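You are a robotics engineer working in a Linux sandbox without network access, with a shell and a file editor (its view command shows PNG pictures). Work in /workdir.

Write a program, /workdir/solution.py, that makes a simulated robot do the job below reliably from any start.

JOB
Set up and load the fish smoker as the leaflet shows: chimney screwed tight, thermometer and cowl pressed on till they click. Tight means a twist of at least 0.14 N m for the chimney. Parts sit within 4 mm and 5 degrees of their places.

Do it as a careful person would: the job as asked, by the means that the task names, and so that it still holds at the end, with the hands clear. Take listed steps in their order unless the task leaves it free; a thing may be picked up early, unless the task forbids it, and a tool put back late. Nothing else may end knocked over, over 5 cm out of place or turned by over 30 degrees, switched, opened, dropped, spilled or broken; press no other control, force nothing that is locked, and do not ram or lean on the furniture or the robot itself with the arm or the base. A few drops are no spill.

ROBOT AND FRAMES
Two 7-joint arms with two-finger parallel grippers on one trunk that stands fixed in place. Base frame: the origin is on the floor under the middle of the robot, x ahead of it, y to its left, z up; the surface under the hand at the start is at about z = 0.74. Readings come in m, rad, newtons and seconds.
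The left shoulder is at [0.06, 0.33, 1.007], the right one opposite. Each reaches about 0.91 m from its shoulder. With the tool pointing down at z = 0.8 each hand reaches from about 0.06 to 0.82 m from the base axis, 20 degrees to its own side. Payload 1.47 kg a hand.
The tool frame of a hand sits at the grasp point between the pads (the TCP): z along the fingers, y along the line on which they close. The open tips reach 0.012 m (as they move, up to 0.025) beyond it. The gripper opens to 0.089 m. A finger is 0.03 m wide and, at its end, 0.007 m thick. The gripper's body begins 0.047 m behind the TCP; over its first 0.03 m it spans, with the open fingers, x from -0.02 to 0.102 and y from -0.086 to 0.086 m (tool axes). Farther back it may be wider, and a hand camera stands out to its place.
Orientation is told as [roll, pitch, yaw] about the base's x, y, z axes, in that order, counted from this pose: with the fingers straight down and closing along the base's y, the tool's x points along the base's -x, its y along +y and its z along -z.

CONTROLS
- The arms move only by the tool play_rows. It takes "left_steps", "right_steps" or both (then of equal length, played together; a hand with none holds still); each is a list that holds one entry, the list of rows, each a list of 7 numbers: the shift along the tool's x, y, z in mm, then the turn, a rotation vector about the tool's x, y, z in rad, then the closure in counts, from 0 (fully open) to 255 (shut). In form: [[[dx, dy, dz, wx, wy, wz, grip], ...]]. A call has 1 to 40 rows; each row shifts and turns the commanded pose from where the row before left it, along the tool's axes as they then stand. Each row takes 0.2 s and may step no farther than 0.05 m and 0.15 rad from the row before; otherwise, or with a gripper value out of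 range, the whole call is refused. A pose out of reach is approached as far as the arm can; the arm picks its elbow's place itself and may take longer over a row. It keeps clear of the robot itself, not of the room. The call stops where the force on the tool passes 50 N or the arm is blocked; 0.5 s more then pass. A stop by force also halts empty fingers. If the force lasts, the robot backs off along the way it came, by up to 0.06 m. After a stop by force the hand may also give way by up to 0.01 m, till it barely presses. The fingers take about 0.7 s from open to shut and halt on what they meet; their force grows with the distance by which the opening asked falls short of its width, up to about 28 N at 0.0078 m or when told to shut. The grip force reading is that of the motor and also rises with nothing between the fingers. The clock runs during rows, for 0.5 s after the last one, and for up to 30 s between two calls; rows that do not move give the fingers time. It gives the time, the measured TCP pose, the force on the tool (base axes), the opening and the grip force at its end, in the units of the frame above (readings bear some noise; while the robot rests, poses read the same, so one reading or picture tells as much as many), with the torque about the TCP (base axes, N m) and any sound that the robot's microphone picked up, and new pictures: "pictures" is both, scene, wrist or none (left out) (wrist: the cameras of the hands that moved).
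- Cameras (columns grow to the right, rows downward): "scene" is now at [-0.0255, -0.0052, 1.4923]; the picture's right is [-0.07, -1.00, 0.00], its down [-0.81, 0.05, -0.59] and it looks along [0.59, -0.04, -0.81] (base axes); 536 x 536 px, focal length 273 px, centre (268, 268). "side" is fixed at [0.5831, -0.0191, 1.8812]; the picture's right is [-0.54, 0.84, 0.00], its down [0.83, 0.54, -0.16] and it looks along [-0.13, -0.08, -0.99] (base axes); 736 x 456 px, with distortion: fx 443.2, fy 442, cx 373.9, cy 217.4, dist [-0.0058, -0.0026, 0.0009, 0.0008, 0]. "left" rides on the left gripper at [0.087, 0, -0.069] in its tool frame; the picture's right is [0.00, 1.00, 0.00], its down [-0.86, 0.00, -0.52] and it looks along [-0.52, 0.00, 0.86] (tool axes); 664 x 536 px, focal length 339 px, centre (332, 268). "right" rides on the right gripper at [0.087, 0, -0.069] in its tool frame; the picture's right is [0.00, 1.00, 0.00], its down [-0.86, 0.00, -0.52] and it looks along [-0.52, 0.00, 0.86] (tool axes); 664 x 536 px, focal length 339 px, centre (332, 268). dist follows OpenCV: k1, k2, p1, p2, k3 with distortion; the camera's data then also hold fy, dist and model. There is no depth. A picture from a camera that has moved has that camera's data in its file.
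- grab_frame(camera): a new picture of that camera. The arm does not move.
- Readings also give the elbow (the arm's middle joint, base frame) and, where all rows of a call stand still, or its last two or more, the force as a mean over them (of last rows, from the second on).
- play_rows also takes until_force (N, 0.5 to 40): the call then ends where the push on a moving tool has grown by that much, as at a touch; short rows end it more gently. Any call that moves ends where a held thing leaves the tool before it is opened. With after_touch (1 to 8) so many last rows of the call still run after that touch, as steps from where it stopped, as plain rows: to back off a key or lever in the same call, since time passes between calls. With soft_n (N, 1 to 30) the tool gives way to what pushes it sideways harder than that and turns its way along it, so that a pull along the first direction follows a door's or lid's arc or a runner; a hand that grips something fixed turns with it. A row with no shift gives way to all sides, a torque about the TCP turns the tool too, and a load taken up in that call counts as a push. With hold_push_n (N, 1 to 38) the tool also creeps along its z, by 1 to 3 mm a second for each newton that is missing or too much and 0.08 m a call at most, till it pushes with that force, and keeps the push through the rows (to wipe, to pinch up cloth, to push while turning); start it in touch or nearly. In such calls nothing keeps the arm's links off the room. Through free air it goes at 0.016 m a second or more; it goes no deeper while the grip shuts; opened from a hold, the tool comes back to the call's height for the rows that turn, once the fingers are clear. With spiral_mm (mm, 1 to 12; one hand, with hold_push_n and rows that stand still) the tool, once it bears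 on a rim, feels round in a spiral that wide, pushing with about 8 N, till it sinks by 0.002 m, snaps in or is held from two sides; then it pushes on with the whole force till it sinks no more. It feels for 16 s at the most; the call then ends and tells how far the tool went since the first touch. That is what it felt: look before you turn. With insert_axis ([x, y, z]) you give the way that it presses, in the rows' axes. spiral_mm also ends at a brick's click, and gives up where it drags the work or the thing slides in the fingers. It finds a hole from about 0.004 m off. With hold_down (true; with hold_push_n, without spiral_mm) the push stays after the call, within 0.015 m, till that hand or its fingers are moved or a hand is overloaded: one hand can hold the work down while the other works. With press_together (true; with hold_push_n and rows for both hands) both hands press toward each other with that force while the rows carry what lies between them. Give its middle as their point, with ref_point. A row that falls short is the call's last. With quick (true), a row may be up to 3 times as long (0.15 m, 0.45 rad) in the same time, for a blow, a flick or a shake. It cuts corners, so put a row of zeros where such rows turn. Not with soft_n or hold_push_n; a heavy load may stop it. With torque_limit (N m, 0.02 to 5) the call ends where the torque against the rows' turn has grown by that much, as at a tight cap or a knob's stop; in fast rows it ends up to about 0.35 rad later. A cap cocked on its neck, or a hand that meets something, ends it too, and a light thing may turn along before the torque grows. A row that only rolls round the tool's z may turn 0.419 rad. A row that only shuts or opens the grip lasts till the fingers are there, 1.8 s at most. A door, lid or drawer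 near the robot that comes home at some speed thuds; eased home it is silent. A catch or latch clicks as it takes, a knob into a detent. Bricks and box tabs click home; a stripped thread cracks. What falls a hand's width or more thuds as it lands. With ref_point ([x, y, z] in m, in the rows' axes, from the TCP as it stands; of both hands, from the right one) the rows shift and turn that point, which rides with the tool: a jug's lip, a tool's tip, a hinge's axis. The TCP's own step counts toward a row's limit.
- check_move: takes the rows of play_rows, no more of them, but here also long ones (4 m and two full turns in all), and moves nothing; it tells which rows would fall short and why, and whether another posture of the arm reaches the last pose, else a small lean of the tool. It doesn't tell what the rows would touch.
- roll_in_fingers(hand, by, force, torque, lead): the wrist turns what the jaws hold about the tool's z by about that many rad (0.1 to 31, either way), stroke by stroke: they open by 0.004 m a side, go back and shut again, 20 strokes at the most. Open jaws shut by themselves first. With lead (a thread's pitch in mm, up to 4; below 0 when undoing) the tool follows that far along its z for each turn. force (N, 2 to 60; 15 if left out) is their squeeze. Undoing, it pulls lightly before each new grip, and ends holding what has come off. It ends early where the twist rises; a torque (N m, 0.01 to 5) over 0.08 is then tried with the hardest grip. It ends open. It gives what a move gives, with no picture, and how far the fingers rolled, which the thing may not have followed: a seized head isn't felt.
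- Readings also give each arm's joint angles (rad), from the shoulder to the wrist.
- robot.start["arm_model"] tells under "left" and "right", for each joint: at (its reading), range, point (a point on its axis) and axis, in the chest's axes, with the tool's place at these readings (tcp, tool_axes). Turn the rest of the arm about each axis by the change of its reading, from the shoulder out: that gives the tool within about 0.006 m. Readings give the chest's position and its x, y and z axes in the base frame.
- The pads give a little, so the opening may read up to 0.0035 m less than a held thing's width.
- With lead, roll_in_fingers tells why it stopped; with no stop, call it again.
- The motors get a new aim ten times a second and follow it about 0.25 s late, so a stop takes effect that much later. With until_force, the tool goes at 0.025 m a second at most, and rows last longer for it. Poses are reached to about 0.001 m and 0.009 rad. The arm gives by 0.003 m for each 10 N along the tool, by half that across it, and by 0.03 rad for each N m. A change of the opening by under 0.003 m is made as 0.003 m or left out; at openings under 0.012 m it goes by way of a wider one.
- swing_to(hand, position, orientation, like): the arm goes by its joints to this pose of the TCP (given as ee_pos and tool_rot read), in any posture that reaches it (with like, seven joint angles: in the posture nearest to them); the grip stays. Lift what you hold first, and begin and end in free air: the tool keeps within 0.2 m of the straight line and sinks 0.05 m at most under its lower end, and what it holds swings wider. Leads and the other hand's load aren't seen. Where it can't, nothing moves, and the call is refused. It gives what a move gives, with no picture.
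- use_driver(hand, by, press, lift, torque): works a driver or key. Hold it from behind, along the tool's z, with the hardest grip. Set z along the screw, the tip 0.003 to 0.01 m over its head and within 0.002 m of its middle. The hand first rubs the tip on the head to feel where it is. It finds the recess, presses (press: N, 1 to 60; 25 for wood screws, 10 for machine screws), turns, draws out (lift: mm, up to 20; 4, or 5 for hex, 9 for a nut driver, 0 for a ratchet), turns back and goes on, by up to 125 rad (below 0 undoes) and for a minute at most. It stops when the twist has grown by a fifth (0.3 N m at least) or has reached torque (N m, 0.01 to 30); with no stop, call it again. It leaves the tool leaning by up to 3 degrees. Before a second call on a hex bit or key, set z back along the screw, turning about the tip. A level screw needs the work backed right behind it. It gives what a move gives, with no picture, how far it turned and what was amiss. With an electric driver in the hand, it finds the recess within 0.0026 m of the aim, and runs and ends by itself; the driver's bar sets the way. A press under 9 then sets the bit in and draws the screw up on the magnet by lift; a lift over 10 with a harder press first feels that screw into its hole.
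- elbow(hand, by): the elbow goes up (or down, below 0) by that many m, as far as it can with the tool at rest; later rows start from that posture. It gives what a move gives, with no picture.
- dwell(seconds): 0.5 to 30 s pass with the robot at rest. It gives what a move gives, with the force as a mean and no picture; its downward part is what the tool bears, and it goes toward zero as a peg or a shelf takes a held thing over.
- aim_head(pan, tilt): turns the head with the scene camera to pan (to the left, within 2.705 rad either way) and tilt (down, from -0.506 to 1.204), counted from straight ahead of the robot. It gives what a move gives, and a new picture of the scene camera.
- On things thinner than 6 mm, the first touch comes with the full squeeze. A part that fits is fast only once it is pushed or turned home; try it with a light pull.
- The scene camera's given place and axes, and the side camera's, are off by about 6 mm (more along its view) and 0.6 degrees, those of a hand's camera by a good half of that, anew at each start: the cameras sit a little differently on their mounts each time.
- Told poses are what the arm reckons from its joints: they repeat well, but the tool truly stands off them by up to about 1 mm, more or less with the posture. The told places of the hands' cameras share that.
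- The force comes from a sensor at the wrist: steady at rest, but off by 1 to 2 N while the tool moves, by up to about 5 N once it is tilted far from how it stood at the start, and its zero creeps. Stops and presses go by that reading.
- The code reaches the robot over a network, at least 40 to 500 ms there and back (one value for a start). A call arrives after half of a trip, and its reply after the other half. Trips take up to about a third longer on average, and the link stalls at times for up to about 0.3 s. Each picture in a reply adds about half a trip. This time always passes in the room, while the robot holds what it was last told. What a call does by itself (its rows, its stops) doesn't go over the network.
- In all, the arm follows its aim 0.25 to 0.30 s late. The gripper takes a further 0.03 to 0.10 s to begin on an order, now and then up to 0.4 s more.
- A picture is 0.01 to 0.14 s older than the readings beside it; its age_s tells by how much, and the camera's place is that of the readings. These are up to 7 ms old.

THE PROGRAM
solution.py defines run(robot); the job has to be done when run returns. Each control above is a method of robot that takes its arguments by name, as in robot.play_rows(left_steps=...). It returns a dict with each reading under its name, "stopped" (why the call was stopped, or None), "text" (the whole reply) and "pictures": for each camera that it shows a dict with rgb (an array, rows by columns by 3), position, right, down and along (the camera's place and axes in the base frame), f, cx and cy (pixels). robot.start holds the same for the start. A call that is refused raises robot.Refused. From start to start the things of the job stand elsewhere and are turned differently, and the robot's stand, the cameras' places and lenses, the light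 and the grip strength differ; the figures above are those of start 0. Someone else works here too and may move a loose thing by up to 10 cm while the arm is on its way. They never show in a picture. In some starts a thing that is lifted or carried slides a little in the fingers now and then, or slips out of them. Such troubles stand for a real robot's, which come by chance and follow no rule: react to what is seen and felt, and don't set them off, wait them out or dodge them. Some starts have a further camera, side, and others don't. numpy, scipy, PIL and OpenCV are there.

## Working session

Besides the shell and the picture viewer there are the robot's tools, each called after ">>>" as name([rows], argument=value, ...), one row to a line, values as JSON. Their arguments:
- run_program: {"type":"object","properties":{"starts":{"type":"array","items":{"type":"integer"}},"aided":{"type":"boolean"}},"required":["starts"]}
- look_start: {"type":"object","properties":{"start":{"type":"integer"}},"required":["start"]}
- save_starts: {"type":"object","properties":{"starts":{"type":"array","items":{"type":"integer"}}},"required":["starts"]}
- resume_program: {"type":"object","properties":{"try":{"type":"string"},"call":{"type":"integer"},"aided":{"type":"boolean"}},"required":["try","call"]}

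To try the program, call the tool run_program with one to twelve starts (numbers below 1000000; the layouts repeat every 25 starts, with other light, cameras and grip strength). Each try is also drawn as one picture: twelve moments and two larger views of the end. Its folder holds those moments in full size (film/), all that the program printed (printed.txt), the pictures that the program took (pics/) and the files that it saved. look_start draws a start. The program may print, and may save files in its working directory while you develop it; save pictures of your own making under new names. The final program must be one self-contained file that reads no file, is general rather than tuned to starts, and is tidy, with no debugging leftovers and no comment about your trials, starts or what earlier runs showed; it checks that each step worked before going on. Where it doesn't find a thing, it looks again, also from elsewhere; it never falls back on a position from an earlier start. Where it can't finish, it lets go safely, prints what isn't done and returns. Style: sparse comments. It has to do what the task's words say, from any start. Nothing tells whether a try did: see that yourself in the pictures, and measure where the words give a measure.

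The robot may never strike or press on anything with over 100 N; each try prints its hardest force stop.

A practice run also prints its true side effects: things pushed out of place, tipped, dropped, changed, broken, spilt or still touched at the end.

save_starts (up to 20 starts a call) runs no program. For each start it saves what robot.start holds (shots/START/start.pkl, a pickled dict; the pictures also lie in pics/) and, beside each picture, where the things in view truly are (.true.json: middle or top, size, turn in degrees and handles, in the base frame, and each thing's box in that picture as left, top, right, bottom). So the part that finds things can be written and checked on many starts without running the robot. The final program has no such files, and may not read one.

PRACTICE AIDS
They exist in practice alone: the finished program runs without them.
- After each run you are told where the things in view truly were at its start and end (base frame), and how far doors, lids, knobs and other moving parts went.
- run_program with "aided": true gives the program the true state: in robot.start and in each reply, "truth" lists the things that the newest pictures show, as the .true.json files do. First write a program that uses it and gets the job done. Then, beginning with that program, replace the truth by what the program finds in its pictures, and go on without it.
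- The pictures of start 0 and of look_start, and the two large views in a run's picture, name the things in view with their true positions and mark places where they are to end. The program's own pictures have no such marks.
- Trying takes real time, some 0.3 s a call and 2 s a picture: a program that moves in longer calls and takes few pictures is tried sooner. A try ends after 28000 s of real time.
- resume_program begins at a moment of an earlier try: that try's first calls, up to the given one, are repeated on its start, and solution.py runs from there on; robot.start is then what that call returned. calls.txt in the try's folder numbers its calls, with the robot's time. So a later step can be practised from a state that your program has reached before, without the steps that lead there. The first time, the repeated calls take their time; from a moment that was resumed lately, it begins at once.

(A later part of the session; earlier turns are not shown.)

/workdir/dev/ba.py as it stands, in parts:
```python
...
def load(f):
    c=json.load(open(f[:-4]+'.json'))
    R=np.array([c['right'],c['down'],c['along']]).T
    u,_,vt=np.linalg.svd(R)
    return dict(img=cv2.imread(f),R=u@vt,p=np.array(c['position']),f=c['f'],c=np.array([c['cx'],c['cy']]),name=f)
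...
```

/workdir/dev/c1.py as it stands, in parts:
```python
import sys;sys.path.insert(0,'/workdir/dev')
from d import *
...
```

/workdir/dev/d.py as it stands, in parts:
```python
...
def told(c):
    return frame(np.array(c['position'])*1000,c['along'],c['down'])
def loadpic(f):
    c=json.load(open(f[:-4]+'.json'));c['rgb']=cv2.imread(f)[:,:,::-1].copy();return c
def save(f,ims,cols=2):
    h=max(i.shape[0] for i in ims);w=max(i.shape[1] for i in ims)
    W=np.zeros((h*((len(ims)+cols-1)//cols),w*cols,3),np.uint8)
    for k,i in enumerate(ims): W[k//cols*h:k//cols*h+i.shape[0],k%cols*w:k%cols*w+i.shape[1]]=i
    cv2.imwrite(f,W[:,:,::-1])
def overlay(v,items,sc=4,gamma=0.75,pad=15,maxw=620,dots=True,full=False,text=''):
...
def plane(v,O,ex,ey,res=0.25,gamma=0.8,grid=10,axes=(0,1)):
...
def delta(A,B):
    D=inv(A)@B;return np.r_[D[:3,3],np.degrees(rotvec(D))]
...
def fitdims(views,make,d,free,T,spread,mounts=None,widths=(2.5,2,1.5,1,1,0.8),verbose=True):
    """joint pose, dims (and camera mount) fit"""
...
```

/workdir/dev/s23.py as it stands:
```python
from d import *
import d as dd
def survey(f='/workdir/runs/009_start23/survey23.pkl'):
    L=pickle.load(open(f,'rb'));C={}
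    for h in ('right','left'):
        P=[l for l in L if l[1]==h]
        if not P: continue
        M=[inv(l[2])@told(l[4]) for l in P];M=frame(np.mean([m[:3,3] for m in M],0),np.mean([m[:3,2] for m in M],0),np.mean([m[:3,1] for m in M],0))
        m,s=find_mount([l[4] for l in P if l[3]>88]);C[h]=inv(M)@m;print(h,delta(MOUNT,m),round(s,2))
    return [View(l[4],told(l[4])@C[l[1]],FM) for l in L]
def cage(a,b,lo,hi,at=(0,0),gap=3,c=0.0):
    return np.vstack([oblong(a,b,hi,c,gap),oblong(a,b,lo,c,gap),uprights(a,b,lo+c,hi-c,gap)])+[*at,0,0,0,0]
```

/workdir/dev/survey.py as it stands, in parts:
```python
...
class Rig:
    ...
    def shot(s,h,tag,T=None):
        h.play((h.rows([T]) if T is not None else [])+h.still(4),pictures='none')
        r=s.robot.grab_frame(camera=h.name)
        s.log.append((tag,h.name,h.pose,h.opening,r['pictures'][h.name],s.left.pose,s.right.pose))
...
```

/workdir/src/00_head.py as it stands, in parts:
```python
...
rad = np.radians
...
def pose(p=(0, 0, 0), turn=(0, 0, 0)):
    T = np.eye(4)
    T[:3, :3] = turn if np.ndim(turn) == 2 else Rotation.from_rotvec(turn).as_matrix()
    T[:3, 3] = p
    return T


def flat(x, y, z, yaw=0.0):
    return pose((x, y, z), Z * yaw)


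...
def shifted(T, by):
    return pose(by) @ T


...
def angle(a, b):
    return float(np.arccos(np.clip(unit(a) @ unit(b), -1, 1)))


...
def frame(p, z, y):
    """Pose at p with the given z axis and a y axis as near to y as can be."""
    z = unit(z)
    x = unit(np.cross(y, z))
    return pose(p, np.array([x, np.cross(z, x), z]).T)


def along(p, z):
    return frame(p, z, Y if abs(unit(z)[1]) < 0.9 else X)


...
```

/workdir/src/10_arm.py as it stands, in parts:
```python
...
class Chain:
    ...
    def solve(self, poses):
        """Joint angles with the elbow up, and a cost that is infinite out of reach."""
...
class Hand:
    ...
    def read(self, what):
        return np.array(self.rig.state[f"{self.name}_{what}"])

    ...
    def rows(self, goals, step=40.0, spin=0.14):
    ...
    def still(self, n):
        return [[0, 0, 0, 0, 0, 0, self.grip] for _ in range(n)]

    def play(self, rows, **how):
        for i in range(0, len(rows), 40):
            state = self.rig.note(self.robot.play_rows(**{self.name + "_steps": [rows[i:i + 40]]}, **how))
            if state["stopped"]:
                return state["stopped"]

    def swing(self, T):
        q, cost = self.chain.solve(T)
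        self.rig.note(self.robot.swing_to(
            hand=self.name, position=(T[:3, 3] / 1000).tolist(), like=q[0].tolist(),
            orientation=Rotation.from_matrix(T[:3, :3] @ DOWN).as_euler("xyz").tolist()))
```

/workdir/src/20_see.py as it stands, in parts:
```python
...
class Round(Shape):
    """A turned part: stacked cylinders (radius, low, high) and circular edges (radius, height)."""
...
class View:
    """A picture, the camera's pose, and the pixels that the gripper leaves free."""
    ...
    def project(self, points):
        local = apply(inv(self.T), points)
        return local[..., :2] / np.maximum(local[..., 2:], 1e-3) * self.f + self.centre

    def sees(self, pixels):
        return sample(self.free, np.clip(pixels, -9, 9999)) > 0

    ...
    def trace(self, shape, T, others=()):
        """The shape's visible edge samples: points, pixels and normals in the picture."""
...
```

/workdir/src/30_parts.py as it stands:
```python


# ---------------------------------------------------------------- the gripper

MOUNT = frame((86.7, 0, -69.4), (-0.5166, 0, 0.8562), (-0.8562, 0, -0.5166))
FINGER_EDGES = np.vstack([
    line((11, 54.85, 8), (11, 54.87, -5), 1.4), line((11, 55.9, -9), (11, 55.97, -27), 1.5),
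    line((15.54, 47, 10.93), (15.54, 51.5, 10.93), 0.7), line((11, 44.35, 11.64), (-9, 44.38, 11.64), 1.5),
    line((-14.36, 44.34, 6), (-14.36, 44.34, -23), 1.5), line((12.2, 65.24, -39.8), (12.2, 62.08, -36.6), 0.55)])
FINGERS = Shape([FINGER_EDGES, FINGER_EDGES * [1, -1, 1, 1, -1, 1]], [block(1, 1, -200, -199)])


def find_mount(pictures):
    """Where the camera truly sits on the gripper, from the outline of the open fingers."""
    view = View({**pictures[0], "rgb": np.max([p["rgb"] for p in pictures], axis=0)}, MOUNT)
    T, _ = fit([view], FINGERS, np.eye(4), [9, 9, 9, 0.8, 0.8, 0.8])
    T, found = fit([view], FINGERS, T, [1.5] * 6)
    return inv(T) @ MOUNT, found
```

View /workdir/pics/a.png

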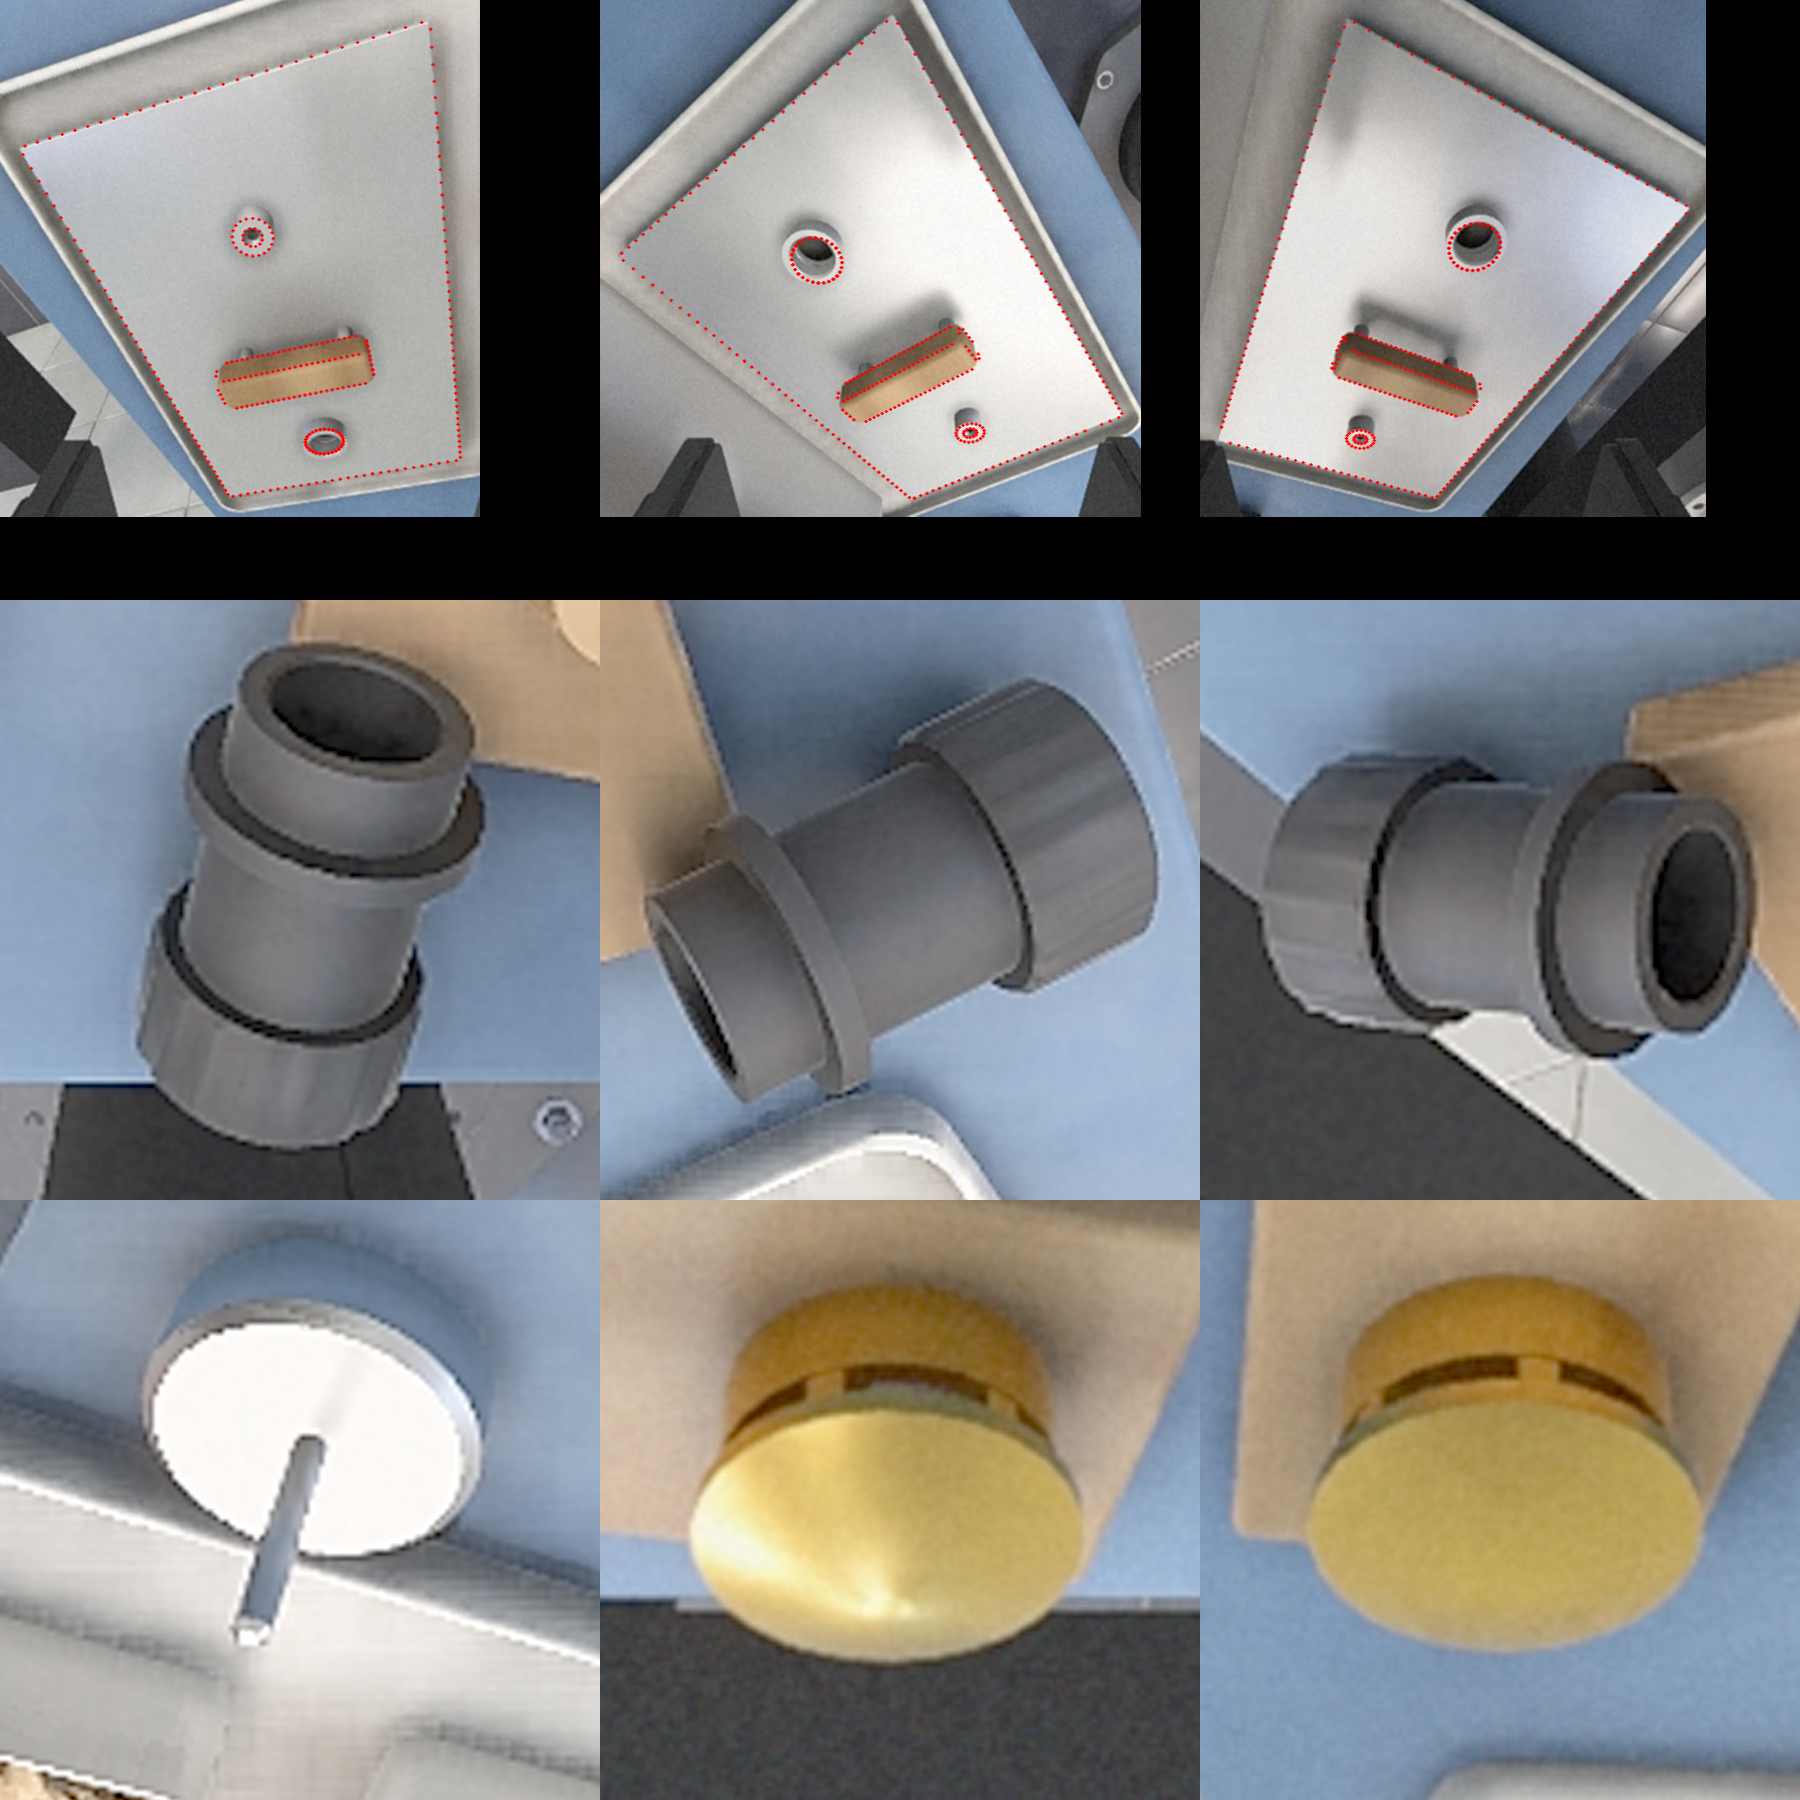

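```bash
cd /workdir && cat >> dev/d.py <<'E'
def truth(s):
    out={}
    for c in ('side','scene','left','right'):
        f=f'/workdir/shots/{s}/pics/000_{c}.true.json'
        if os.path.exists(f):
            for t in json.load(open(f))['things']:
                l=out.setdefault(t['name'],[])
                if not any(t['centre']==u['centre'] for u in l): l.append(t)
    return out
E
python3 - <<'E'
import sys;sys.path.insert(0,'/workdir/dev')
from d import *
ims=[]
print(truth(0).keys())
for s in range(25):
    t=truth(s);f=lambda n:(' '.join(f"{int(c*1000):4d}" for c in t[n][0]['centre'])+f" y{int(t[n][0]['yaw']):4d} t{t[n][0]['tilt']:3d}") if n in t else ' '*25
    print(f'{s:2d}','box',f('fire box')[:9],f('fire box')[15:20],'| th',f('thermometer'),'| ch',f('chimney'),'| co',f('chimney cowl'))
    p=loadpic(f'/workdir/shots/{s}/pics/000_scene.png');v=View(p,told(p));b=np.array(t['fire box'][0]['centre'])*1000
    im=plane(v,flat(b[0],b[1],755,-np.pi/2),(-260,200),(-290,20),1.25,grid=0);cv2.putText(im,str(s),(3,15),0,.6,(255,255,0),2);ims.append(im)
save('/workdir/pics/a.png',ims,5)
E
```

```text
dict_keys(['fire box', 'drip plate', 'smoke chamber', 'wood chip pan', 'sprat rod', 'salmon rod', 'smoker lid', 'thermometer', 'chimney', 'chimney cowl', 'rod stand'])
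 0 box  561  -93 y -97 | th  460   34  767 y  42 t157 | ch  324  -76  757 y -18 t 89 | co  338 -155  762 y-176 t 27
 1 box  656 -205 y  10 | th  428  -40  752 y  89 t 61 | ch  431 -184  763 y-122 t115 | co  474 -265  766 y -88 t  0
 2 box  605 -196 y -96 | th  517  -75  762 y-173 t180 | ch  472 -180  763 y 112 t115 | co  410 -285  761 y -20 t 24
 3 box  639 -196 y -92 | th  476 -122  778 y -90 t  0 | ch  494 -197  769 y 115 t 89 | co  485 -305  761 y  82 t 25
 4 box  610  -40 y  81 | th  393   39  762 y  93 t  0 | ch  397  -53  763 y -37 t115 | co  467 -158  761 y-132 t 25
 5 box  623  -40 y -90 | th  496   76  757 y 175 t 42 | ch  416  -10  757 y -14 t 89 | co  497 -108  766 y -32 t  0
 6 box  564 -114 y 180 | th  353   -3  767 y  39 t157 | ch  337 -138  769 y -72 t 89 | co  352 -208  766 y -88 t  0
 7 box  681 -132 y -88 | th  520  -81  778 y-149 t  3 | ch  539 -142  778 y -82 t  0 | co  523 -206  766 y  94 t  0
 8 box  631  -87 y -83 | th  439    9  762 y -20 t  0 | ch  449 -105  769 y-157 t 89 | co  482 -186  766 y-164 t  0
 9 box  596  -83 y -85 | th  432   47  762 y -30 t180 | ch  444 -110  769 y -10 t 89 | co  429 -199  766 y   5 t  0
10 box  527  -91 y-101 | th  376  -22  778 y -90 t  0 | ch  376  -90  778 y -90 t  0 | co  337 -193  761 y-143 t 22
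11 box  547 -136 y -96 | th  388  -36  762 y  14 t  0 | ch  375 -148  778 y -80 t  0 | co  345 -228  762 y-179 t 28
12 box  558  -89 y 176 | th  349  -35  757 y -58 t 41 | ch  390 -161  769 y -54 t 89 | co  378 -223  766 y  -3 t  0
13 box  623  -40 y -90 | th  476   87  759 y -94 t 92 | ch  482  -48  769 y   6 t 89 | co  471 -124  766 y   7 t  0
14 box  647 -143 y -91 | th  544 -105  762 y  40 t180 | ch  442 -139  769 y 122 t 89 | co  475 -254  761 y  91 t 24
15 box  633 -136 y -86 | th  476  -72  778 y -90 t  0 | ch  476 -140  778 y -90 t  0 | co  451 -253  761 y -45 t 23
16 box  637 -193 y -89 | th  433 -102  762 y  66 t  0 | ch  501 -146  769 y 165 t 89 | co  509 -297  761 y  82 t 23
17 box  655 -154 y -91 | th  413  -90  762 y 100 t180 | ch  502 -134  778 y -92 t  0 | co  474 -210  766 y  75 t  0
18 box  689 -184 y -93 | th  504  -45  769 y 173 t143 | ch  464 -164  757 y -40 t 89 | co  531 -302  762 y -22 t 28
19 box  662 -138 y  24 | th  466 -100  778 y -91 t  0 | ch  438 -162  769 y   1 t 89 | co  447 -247  766 y-122 t  0
20 box  622  -96 y  84 | th  481  -29  778 y -91 t  0 | ch  443 -101  763 y -82 t115 | co  480 -165  766 y -91 t  0
21 box  564 -157 y 179 | th  440  -14  752 y -47 t 61 | ch  379 -123  769 y  86 t 89 | co  356 -190  766 y -95 t  0
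22 box  609  -42 y -83 | th  491    8  762 y-154 t180 | ch  379  -30  763 y -74 t115 | co  414 -109  766 y -81 t  0
23 box  500  -91 y -95 | th  395   40  762 y -45 t180 | ch  286    6  764 y  78 t 71 | co  303 -162  766 y-100 t  0
24 box  585  -27 y -91 | th  472  104  752 y 129 t 61 | ch  418  -46  778 y -99 t  0 | co  432 -115  766 y -81 t  0
```

View /workdir/pics/a.png

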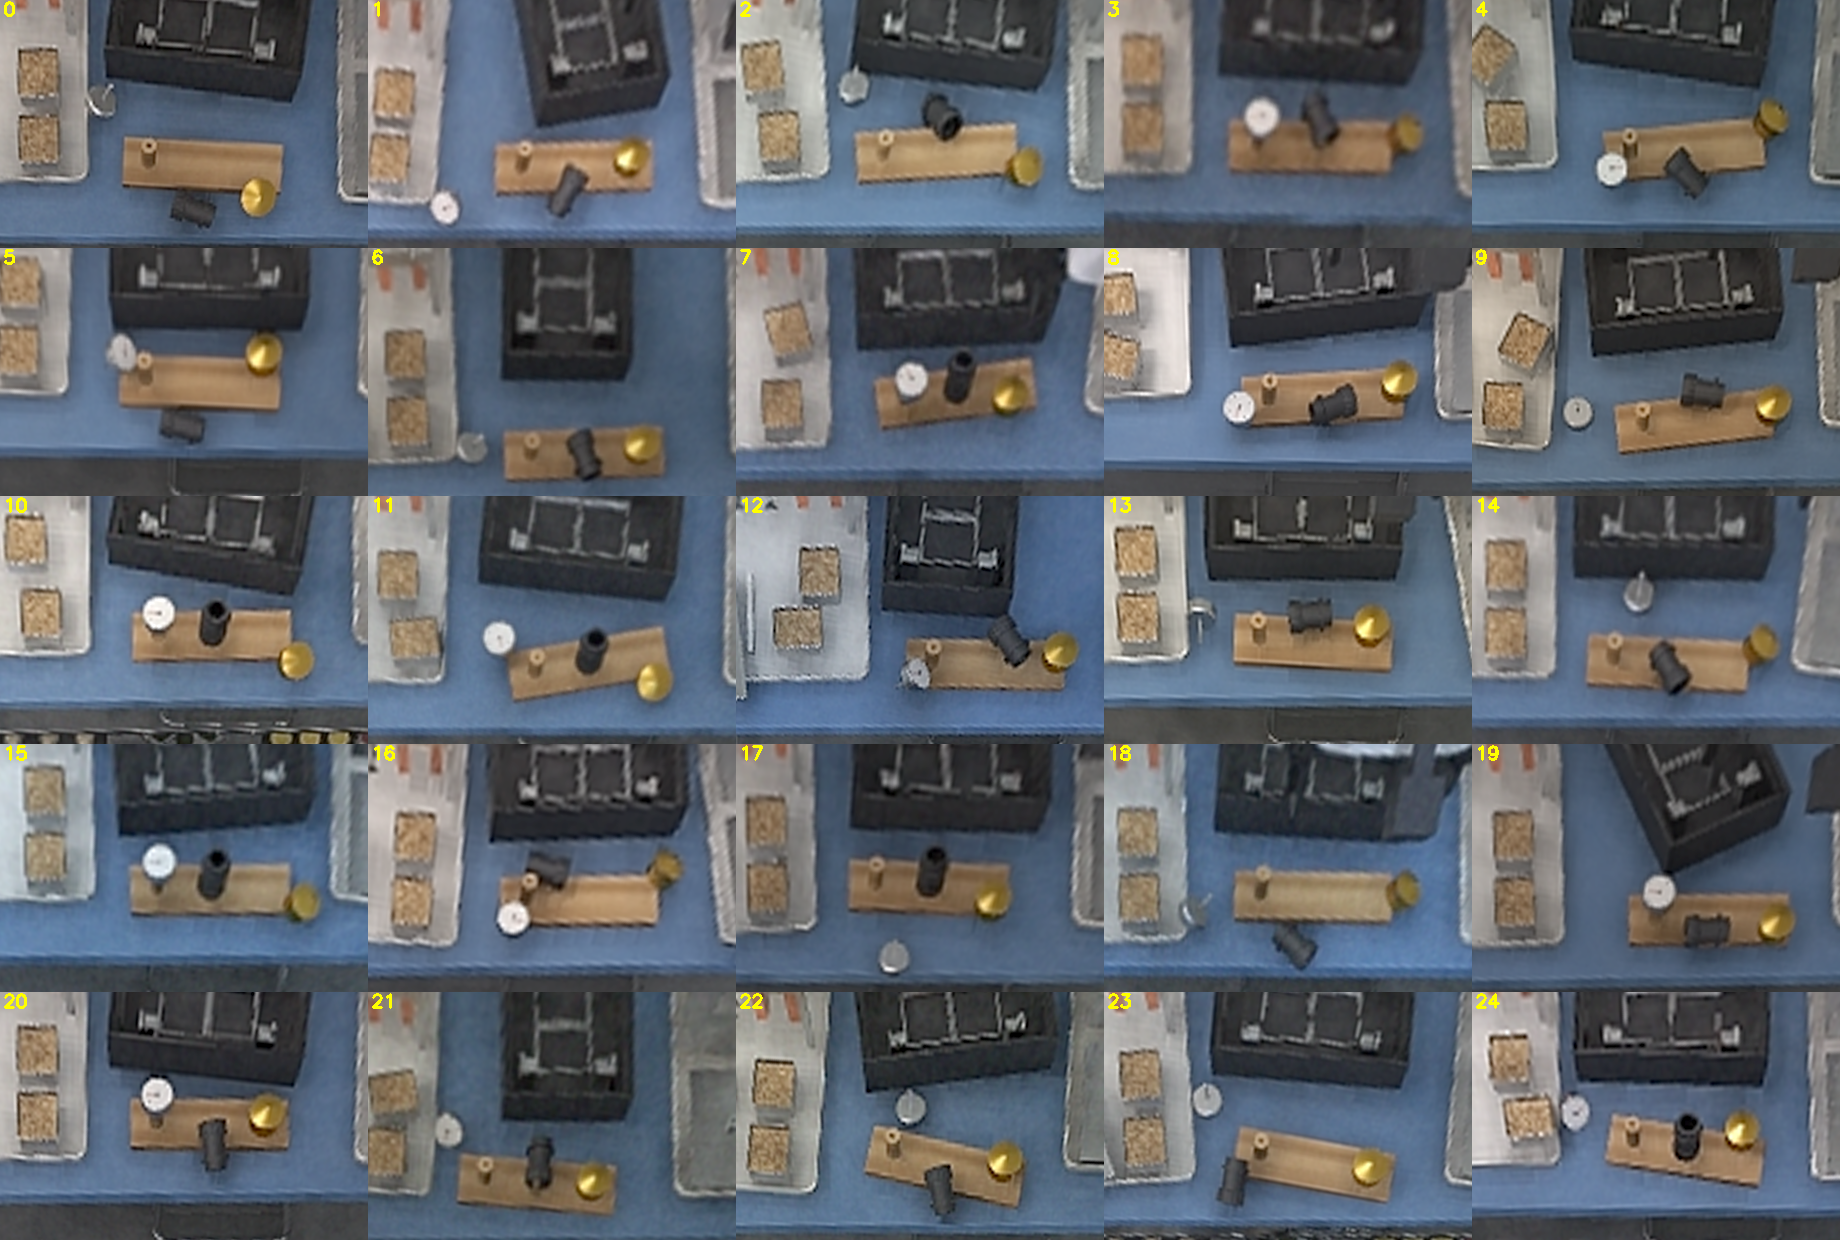

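```bash
cd /workdir
cat > src/25_search.py <<'E'


# ---------------------------------------------------------------- searching

BINS = 12


def edge_maps(smooth, tolerance):
    """For each direction, how near a clean edge of that direction is to each pixel."""
    gx, gy = [cv2.Sobel(smooth, -1, *d) / 4 for d in ((1, 0), (0, 1))]
    xx, xy, yy = [cv2.GaussianBlur(cv2.transform(g, np.full((1, 3), 1 / 3)), (0, 0), 0.8)
                  for g in (gx * gx, gx * gy, gy * gy)]
    strength, twice = np.hypot(xx - yy, 2 * xy) ** 0.5, np.arctan2(2 * xy, xx - yy)
    strength = strength ** 2 / (strength ** 2 + 50)
    disc = cv2.getStructuringElement(cv2.MORPH_ELLIPSE, (2 * (tolerance // 2) + 1,) * 2)
    maps = np.array([cv2.GaussianBlur(cv2.dilate(strength * np.maximum(np.cos(twice - a), 0) ** 4, disc), (0, 0),
                                      0.4 * tolerance) for a in np.arange(BINS, dtype=np.float32) * 2 * np.pi / BINS])
    return maps - maps.mean(0)


def bins(normals):
    return np.rint(np.arctan2(normals[:, 1], normals[:, 0]) / np.pi * BINS).astype(int) % BINS


def directions(n):
    z, a = 1 - (2 * np.arange(n) + 1) / n, np.arange(n) * np.pi * (3 - 5 ** 0.5)
    return np.c_[np.sqrt(1 - z * z) * np.cos(a), np.sqrt(1 - z * z) * np.sin(a), z]


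def grid(*axes):
    return np.stack(np.meshgrid(*axes, indexing="ij"), -1).reshape(-1, len(axes))


def guess_round(views, shape, centre, reach, axes, keep):
    """The likeliest poses of a turned part near the centre, over the given directions of its axis."""
    shifts = grid(*[np.arange(-(r // 3), r // 3 + 1) * 3.0 for r in reach])
    scores, count = np.zeros((len(axes), len(shifts))), np.zeros((len(axes), 1))
    poses = [along(centre, axis) for axis in axes]
    for view in views:
        if not view.sees(view.project(centre[None]))[0]:
            continue
        scale = view.f / norm(view.eye - centre)
        maps = edge_maps(view.smooth, int(np.ceil(2 * scale))) * view.free
        moves = view.project(centre + shifts) - view.project(centre)
        for i, T in enumerate(poses):
            _, pixels, normals = view.trace(shape, T)
            at = np.clip(np.rint(pixels[:, None] + moves).astype(int), 0, np.array(maps.shape[:0:-1]) - 1)
            scores[i] += maps[bins(normals)[:, None], at[..., 1], at[..., 0]].sum(0)
            count[i] += len(pixels)
    scores /= np.sqrt((count + 1) * (count.mean() + 1))
    found = []
    for i in np.argsort(-scores.max(1)):
        if len(found) < keep and all(angle(axes[i], T[:3, 2]) > rad(25) for T in found):
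            found.append(shifted(poses[i], shifts[scores[i].argmax()]))
    return found
E
cat > dev/c3.py <<'E'
from s23 import *
import inspect
def defaults(f): return {k:p.default for k,p in inspect.signature(f).parameters.items()}
def chim(nr=17.2,z0=-26,z1=-11,tr=14.5,f0=12,f1=15.5,fr=17,sr=13,z2=26,br=9.5,nb=13.5):
    return Round([(nr,z0,z1),(tr,z1,f0),(fr,f0,f1),(sr,f1,z2)],[(nr,z0),(nr,z1),(tr,z1),(tr,f0),(fr,f0),(fr,f1),(sr,f1),(sr,z2),(br,z2),(nb,z0)])
def thermo(r=19,z0=10,z1=22,sr=2,s0=-22,fr=17):
    return Round([(r,z0,z1),(sr,s0,z0)],[(r,z0),(r,z1),(sr,s0),(fr,z1)])
def cowl(r=17.5,z0=-14.5,z1=-2,hr=21,h0=5,h1=7,ir=13.3):
    return Round([(r,z0,h0),(hr,h0,h1),(12,h1,h1+2.9)],[(r,z0),(r,z1),(hr,h0),(hr,h1),(ir,z0)])
E
python3 - <<'E'
import sys;sys.path.insert(0,'/workdir/dev')
from c3 import *
V=survey();ims=[]
for f,c,vs in ((chim,(287,5,764),V[40:45]+[V[35],V[36],V[39]]),(thermo,(396,39,762),V[40:45]+[V[35],V[38]]),(cowl,(303,-161,766),[V[19],V[20],V[1],V[3],V[5],V[7],V[8]])):
    t=time.time();G=guess_round(vs[:3],f(),np.array(c,float)+[4,-5,2],(9,9,6),directions(200),4);t=time.time()-t
    F=[fit(vs[:3],f(),T,[3,3,3,10,10,0]) for T in G];print(round(t,2),[(T[:3,2].round(2),round(s,2)) for T,s in F])
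    T=max(F,key=lambda a:a[1])[0];D=defaults(f)
    T,d,_=fitdims(vs,f,D,[k for k in D if k not in ('z2','s0','nb','ir')],T,[3,3,3,5,5,0],widths=(2.5,2,1.5,1.2,1,1,1))
    ims+=[overlay(v,[(f(**d),T)],sc=6) for v in vs[1:4]]
save('/workdir/pics/a.png',ims,3)
E
```

```text
right [-0.87  1.02 -1.06  0.03 -0.19  0.2 ] 0.85
left [ 1.85  0.29 -5.2  -0.25  0.29  0.27] 0.88
1.62 [(array([ 0.91, -0.18,  0.36]), 0.45), (array([-0.92,  0.16, -0.36]), 0.37), (array([0.7 , 0.02, 0.71]), 0.28), (array([-0.94,  0.33, -0.  ]), 0.31)]
[287.8    5.36 764.09] [10.64 70.06 -0.59] score 0.561 med 0.45 {'nr': 16.53, 'z0': -25.93, 'z1': -9.71, 'tr': 13.97, 'f0': 12.22, 'f1': 15.96, 'fr': 17.79, 'sr': 13.84, 'br': 10.12}
0.91 [(array([ 0.05,  0.02, -1.  ]), 0.46), (array([-0.02,  0.17, -0.99]), 0.4), (array([ 0.16, -0.04, -0.99]), 0.4), (array([-0.41, -0.  , -0.91]), 0.33)]
[395.94  38.82 761.04] [ 179.95    0.28 -179.43] score 0.565 med 0.46 {'r': 18.73, 'z0': 9.01, 'z1': 20.62, 'sr': 1.83, 'fr': 17.0}
1.04 [(array([0.02, 0.01, 1.  ]), 0.46), (array([-0.3 ,  0.02, -0.95]), 0.24), (array([-0.67, -0.32, -0.67]), 0.25), (array([0.39, 0.5 , 0.77]), 0.26)]
[ 303.44 -160.26  765.66] [ 0.36  0.29 -0.56] score 0.556 med 0.51 {'r': 18.7, 'z0': -13.87, 'z1': -1.71, 'hr': 20.9, 'h0': 3.92, 'h1': 7.15}
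```

View /workdir/pics/a.png

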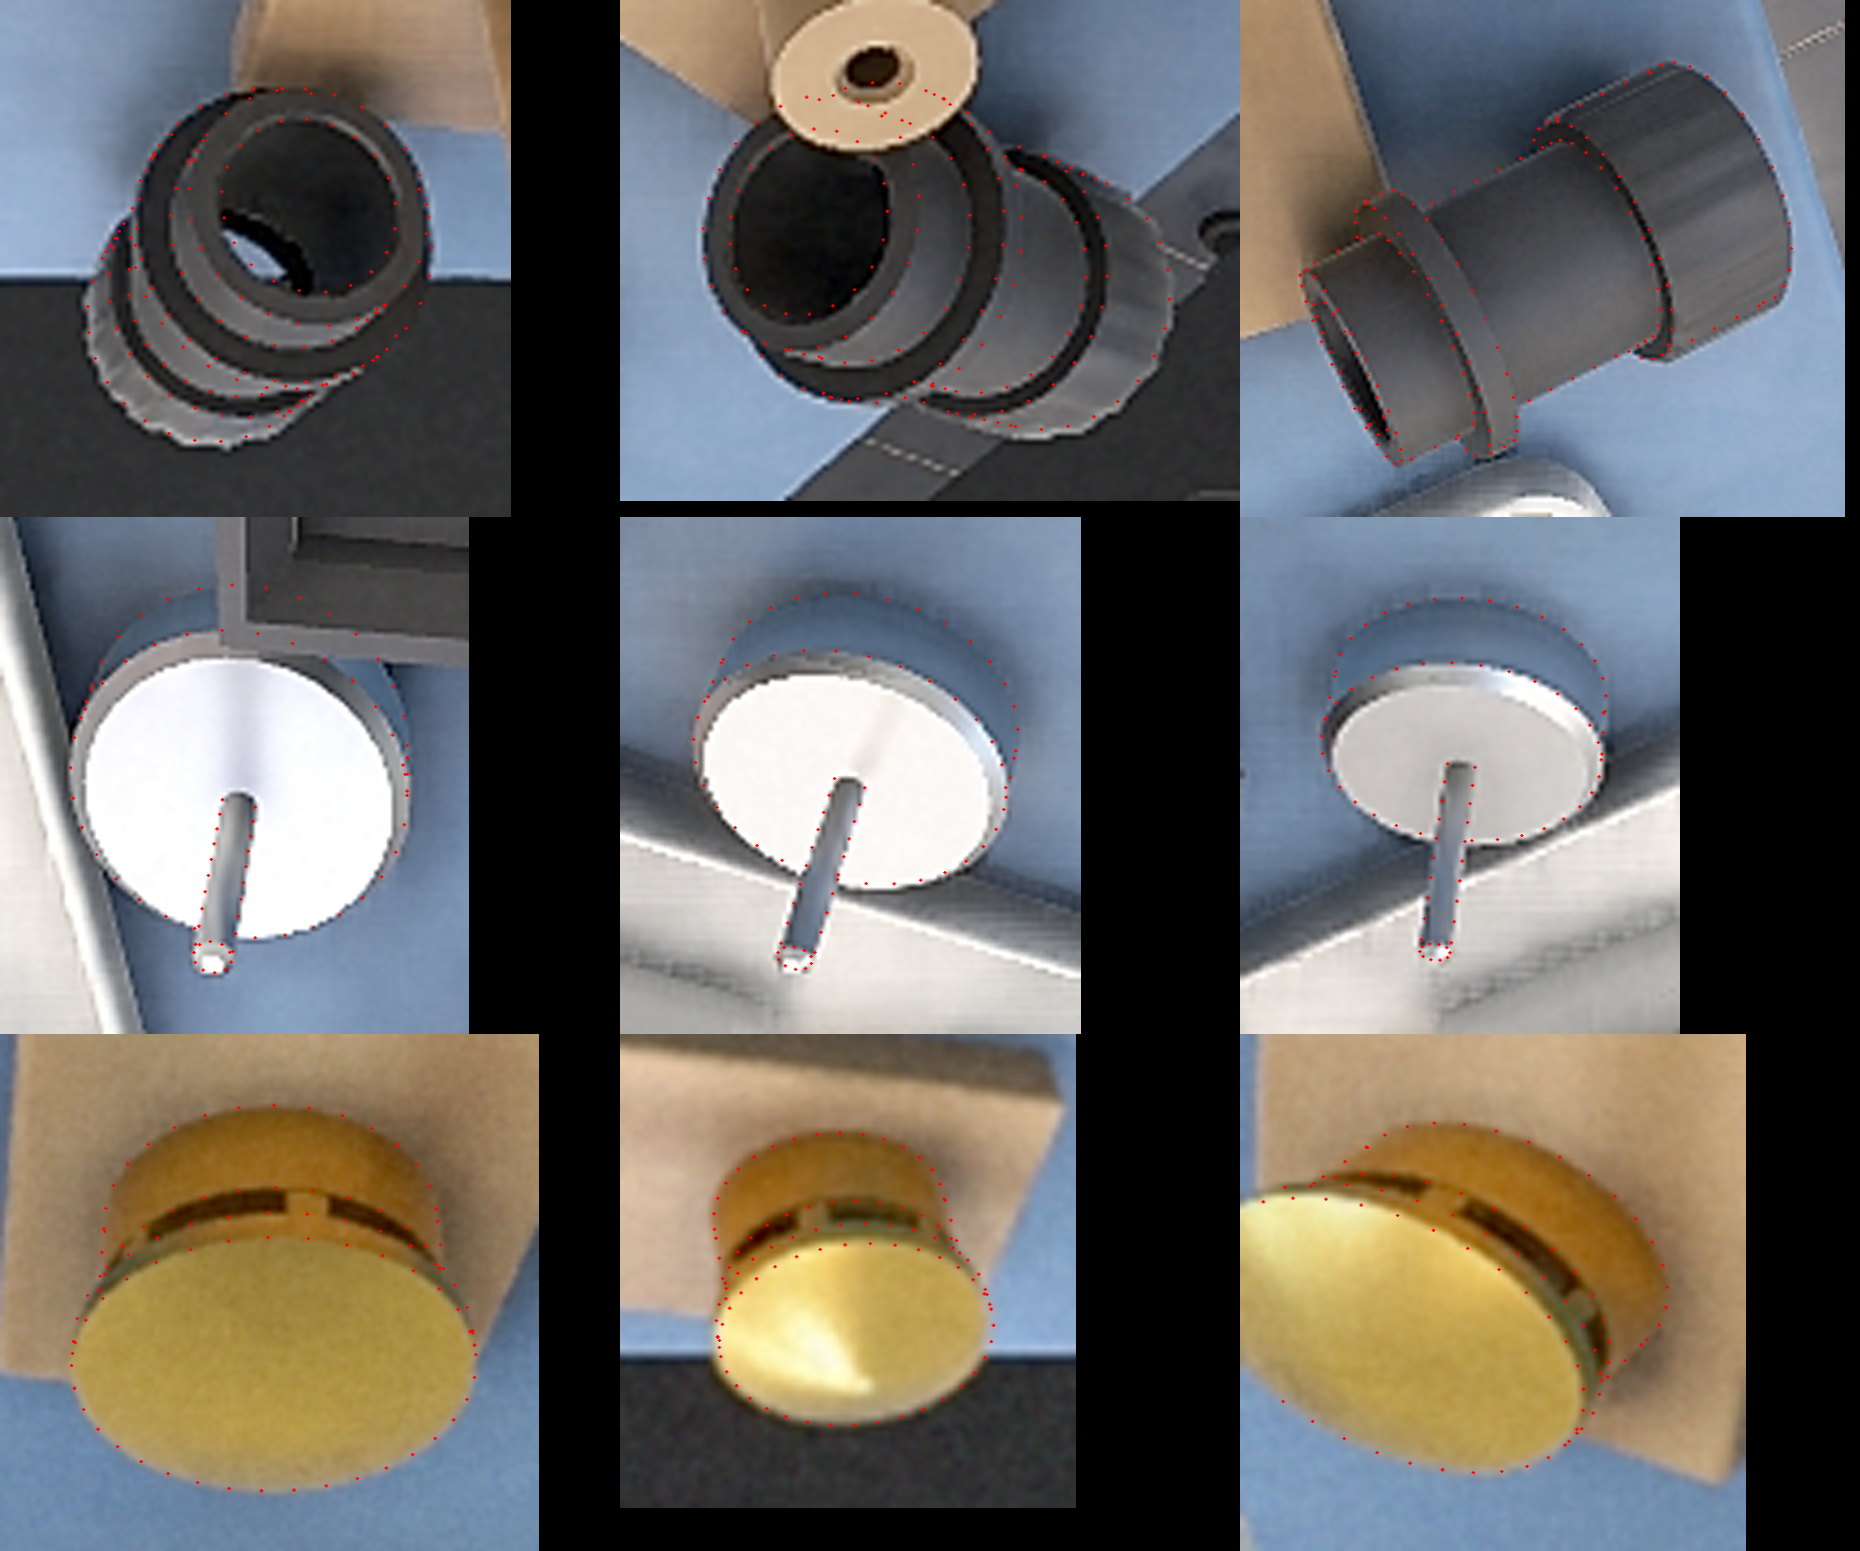

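```bash
cd /workdir
cat > /tmp/run.py <<'E'

def run(robot):
    rig=Rig(robot);L,R=rig.left,rig.right
    L.play(L.still(2),pictures='none');rig.shot(L,'cal');rig.shot(R,'cal')
    T=frame((450,-60,1080),Y,X)   # right hand points left, camera up
    if T[2,0]<0: T=frame((450,-60,1080),Y,-X)
    print(R.chain.solve(T));R.swing(T)
    def camat(h,eye,at,down):
        return frame(eye,np.array(at)-np.array(eye),down)@inv(MOUNT)
    for roll in (0,90):
        U=T@pose(turn=Z*rad(roll))
        if not np.isfinite(R.chain.solve(U)[1][0]): U=T@pose(turn=-Z*rad(roll))
        R.play(R.rows([U]),pictures='none')
        for g in ((0,150,240) if roll==0 else (0,240)):
            R.grip=g;R.play(R.still(4),pictures='none')
            C=camat(L,(450,-40,1330),(450,-130,1080),Y*-1)
            best=None
            for d in (X,-X,Y,-Y):
                C=camat(L,(450,-70,1330),(450,-140,1080),d);c=L.chain.solve(C)[1][0]
                if np.isfinite(c) and (best is None or c<best[0]): best=(c,C)
            if g==0 and roll==0: print(best);L.swing(best[1])
            rig.shot(L,f'g{roll}_{g}',best[1]);print(R.opening,rig.state['stopped'])
    R.grip=150;R.play(R.rows([T]),pictures='none')
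    F=frame((450,120,1080),-Y,Z)
    if not np.isfinite(L.chain.solve(F)[1][0]): F=frame((450,120,1080),-Y,-Z)
    print(L.chain.solve(F));L.play(L.rows([shifted(L.pose,Y*200)]),pictures='none');L.swing(F)
    rig.shot(L,'front')
    L.grip=110
    for y in (40,10,-10,-20,-30,-40):
        G=F.copy();G[1,3]=y
        s=L.play(L.rows([G],step=15),pictures='none',until_force=10);print(y,s,L.pose[:3,3],L.read('force'))
    print(rig.state['text'])
    rig.shot(L,'close')
    L.play(L.rows([F]),pictures='none')
    pickle.dump(rig.log,open('grip.pkl','wb'))
E
cat src/00_head.py src/10_arm.py src/20_see.py src/30_parts.py dev/survey.py /tmp/run.py > solution.py
```

```text
(no output)
```

>>> run_program(starts=[23])

```text
start 23: the program ran to its end; ended at 67 s after 38 calls; force stops 0; side effects: none; picture: runs/010_start23/film.png
truly, at the start (base frame, m): fire box middle [0.5, -0.091, 0.767], turned -95.0 degrees; drip plate middle [0.349, 0.225, 0.765], turned 21.0 degrees; smoke chamber middle [0.536, -0.416, 0.811], turned -95.0 degrees; wood chip pan middle [0.336, 0.116, 0.755], turned -86.0 degrees; wood chip pan middle [0.418, 0.121, 0.755], turned -86.0 degrees; sprat rod middle [0.53, 0.312, 0.81], turned -86.0 degrees; salmon rod middle [0.541, 0.148, 0.814], turned -86.0 degrees; sprat rod middle [0.533, 0.271, 0.81], turned -86.0 degrees; sprat rod middle [0.536, 0.23, 0.81], turned -86.0 degrees; salmon rod middle [0.544, 0.107, 0.814], turned -86.0 degrees; sprat rod middle [0.538, 0.189, 0.81], turned -86.0 degrees; smoker lid middle [0.365, -0.401, 0.764], turned -95.0 degrees; thermometer middle [0.395, 0.04, 0.762], turned -45.0 degrees; chimney middle [0.286, 0.006, 0.764], turned 78.0 degrees; chimney cowl middle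 [0.303, -0.162, 0.766], turned -100.0 degrees; rod stand middle [0.452, 0.204, 0.792], turned -86.0 degrees
truly, at the end (base frame, m): fire box middle [0.5, -0.091, 0.767], turned -95.0 degrees; drip plate middle [0.349, 0.225, 0.765], turned 21.0 degrees; smoke chamber middle [0.536, -0.416, 0.811], turned -95.0 degrees; wood chip pan middle [0.336, 0.116, 0.755], turned -86.0 degrees; wood chip pan middle [0.418, 0.121, 0.755], turned -86.0 degrees; sprat rod middle [0.53, 0.312, 0.81], turned -86.0 degrees; salmon rod middle [0.541, 0.148, 0.814], turned -86.0 degrees; sprat rod middle [0.533, 0.271, 0.81], turned -86.0 degrees; sprat rod middle [0.536, 0.23, 0.81], turned -86.0 degrees; salmon rod middle [0.544, 0.107, 0.814], turned -86.0 degrees; sprat rod middle [0.538, 0.189, 0.81], turned -86.0 degrees; smoker lid middle [0.365, -0.401, 0.764], turned -95.0 degrees; thermometer middle [0.395, 0.04, 0.762], turned -45.0 degrees; chimney middle [0.286, 0.006, 0.764], turned 78.0 degrees; chimney cowl middle [0.303, -0.162, 0.766], turned -100.0 degrees; rod stand middle [0.452, 0.204, 0.792], turned -86.0 degrees
(array([[ 0.06980316, -0.08161772,  0.        ,  2.38756116,  1.61762364,
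         1.51927619, -2.30712124]]), array([0.51718553]))
(np.float64(0.0), array([[ 8.56219693e-01,  0.00000000e+00,  5.16611882e-01,
         4.11618617e+02],
       [ 1.39294023e-01, -9.62964020e-01, -2.30862452e-01,
        -9.80986460e+01],
       [ 4.97478655e-01,  2.69629926e-01, -8.24508758e-01,
         1.22964769e+03],
       [ 0.00000000e+00,  0.00000000e+00,  0.00000000e+00,
         1.00000000e+00]]))
88.9 None
36.3 None
4.7 None
88.9 None
5.1000000000000005 None
(array([[-0.10990825, -0.07781582,  0.        ,  2.38356985,  1.49701944,
         1.65200582, -0.7378485 ]]), array([0.37206927]))
40 None [ 450.2   39.4 1080. ] [-1.3 -3.4 -0.8]
10 None [ 449.9   10.4 1080.1] [-1.3 -3.3 -0.9]
-10 None [ 449.7  -10.2 1080.3] [-1.4 -3.5 -0.9]
-20 None [ 449.9  -20.  1079.6] [-1.3 -3.3 -0.9]
-30 None [ 450.   -30.2 1080.2] [-1.5 -3.4 -0.8]
-40 None [ 449.9  -39.6 1080.4] [-1.4 -3.4 -1.1]
time: 63.1
left_ee_pos: [0.4499, -0.0396, 1.0804]
left_tool_rot: [1.571, 0.0, -3.14]
left_force: [-1.4, -3.4, -1.1]
left_wrist_torque: [-0.05, 0.01, 0.16]
left_opening: 0.0507
left_grasp_force: 0.1
left_joint angles: [0.161, -0.016, 0.19, 2.309, 1.812, 1.311, -0.754]
left_elbow: [0.105, 0.313, 1.3011]
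right_ee_pos: [0.4497, -0.0603, 1.0804]
right_tool_rot: [-1.69, 1.569, 3.026]
right_force: [-0.4, -1.0, -1.9]
right_wrist_torque: [0.3, 0.0, -0.06]
right_opening: 0.0359
right_grasp_force: 0.1
right_joint angles: [0.103, -0.08, -0.035, 2.386, 1.613, 1.52, -2.304]
right_elbow: [0.0892, -0.3291, 1.3029]
left joints allow a turn about the tool's z of: [2.269, -3.665]
chest position: [0.0001, -0.0, 1.007]
chest axes: [[1.0, 0.0, 0.0], [0.0, 1.0, 0.0], [0.0, 0.0, 1.0]]
head pan, tilt: [-0.185, 0.99]
```

```bash
cd /workdir && python3 - <<'E'
import sys;sys.path.insert(0,'/workdir/dev')
from s23 import *
L=pickle.load(open('runs/010_start23/grip.pkl','rb'));print([(l[0],l[3]) for l in L])
m,s=find_mount([L[0][4],L[2][4]]);print(delta(MOUNT,m),s)
ims=[]
for l in L[2:7]:
    v=View(l[4],l[2]@m)
    ax=(2,1) if abs(l[6][2,0])>0.7 else (2,0)
    O=l[6]@pose((15*np.sign(l[6][2,0]),0,0)) if ax==(2,1) else l[6]
    ims.append(plane(v,O,(-200,35),(-95,115),0.36,gamma=0.6,axes=ax))
ims.append(L[7][4]['rgb'])
save('/workdir/pics/a.png',ims,3)
E
```

```text
[('cal', 88.9), ('cal', 88.9), ('g0_0', 88.9), ('g0_150', 88.9), ('g0_240', 88.9), ('g90_0', 88.9), ('g90_240', 88.9), ('front', 88.9), ('close', 50.7)]
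[ 1.73  0.29 -5.25 -0.25  0.34  0.24] 0.8479850426443531
```

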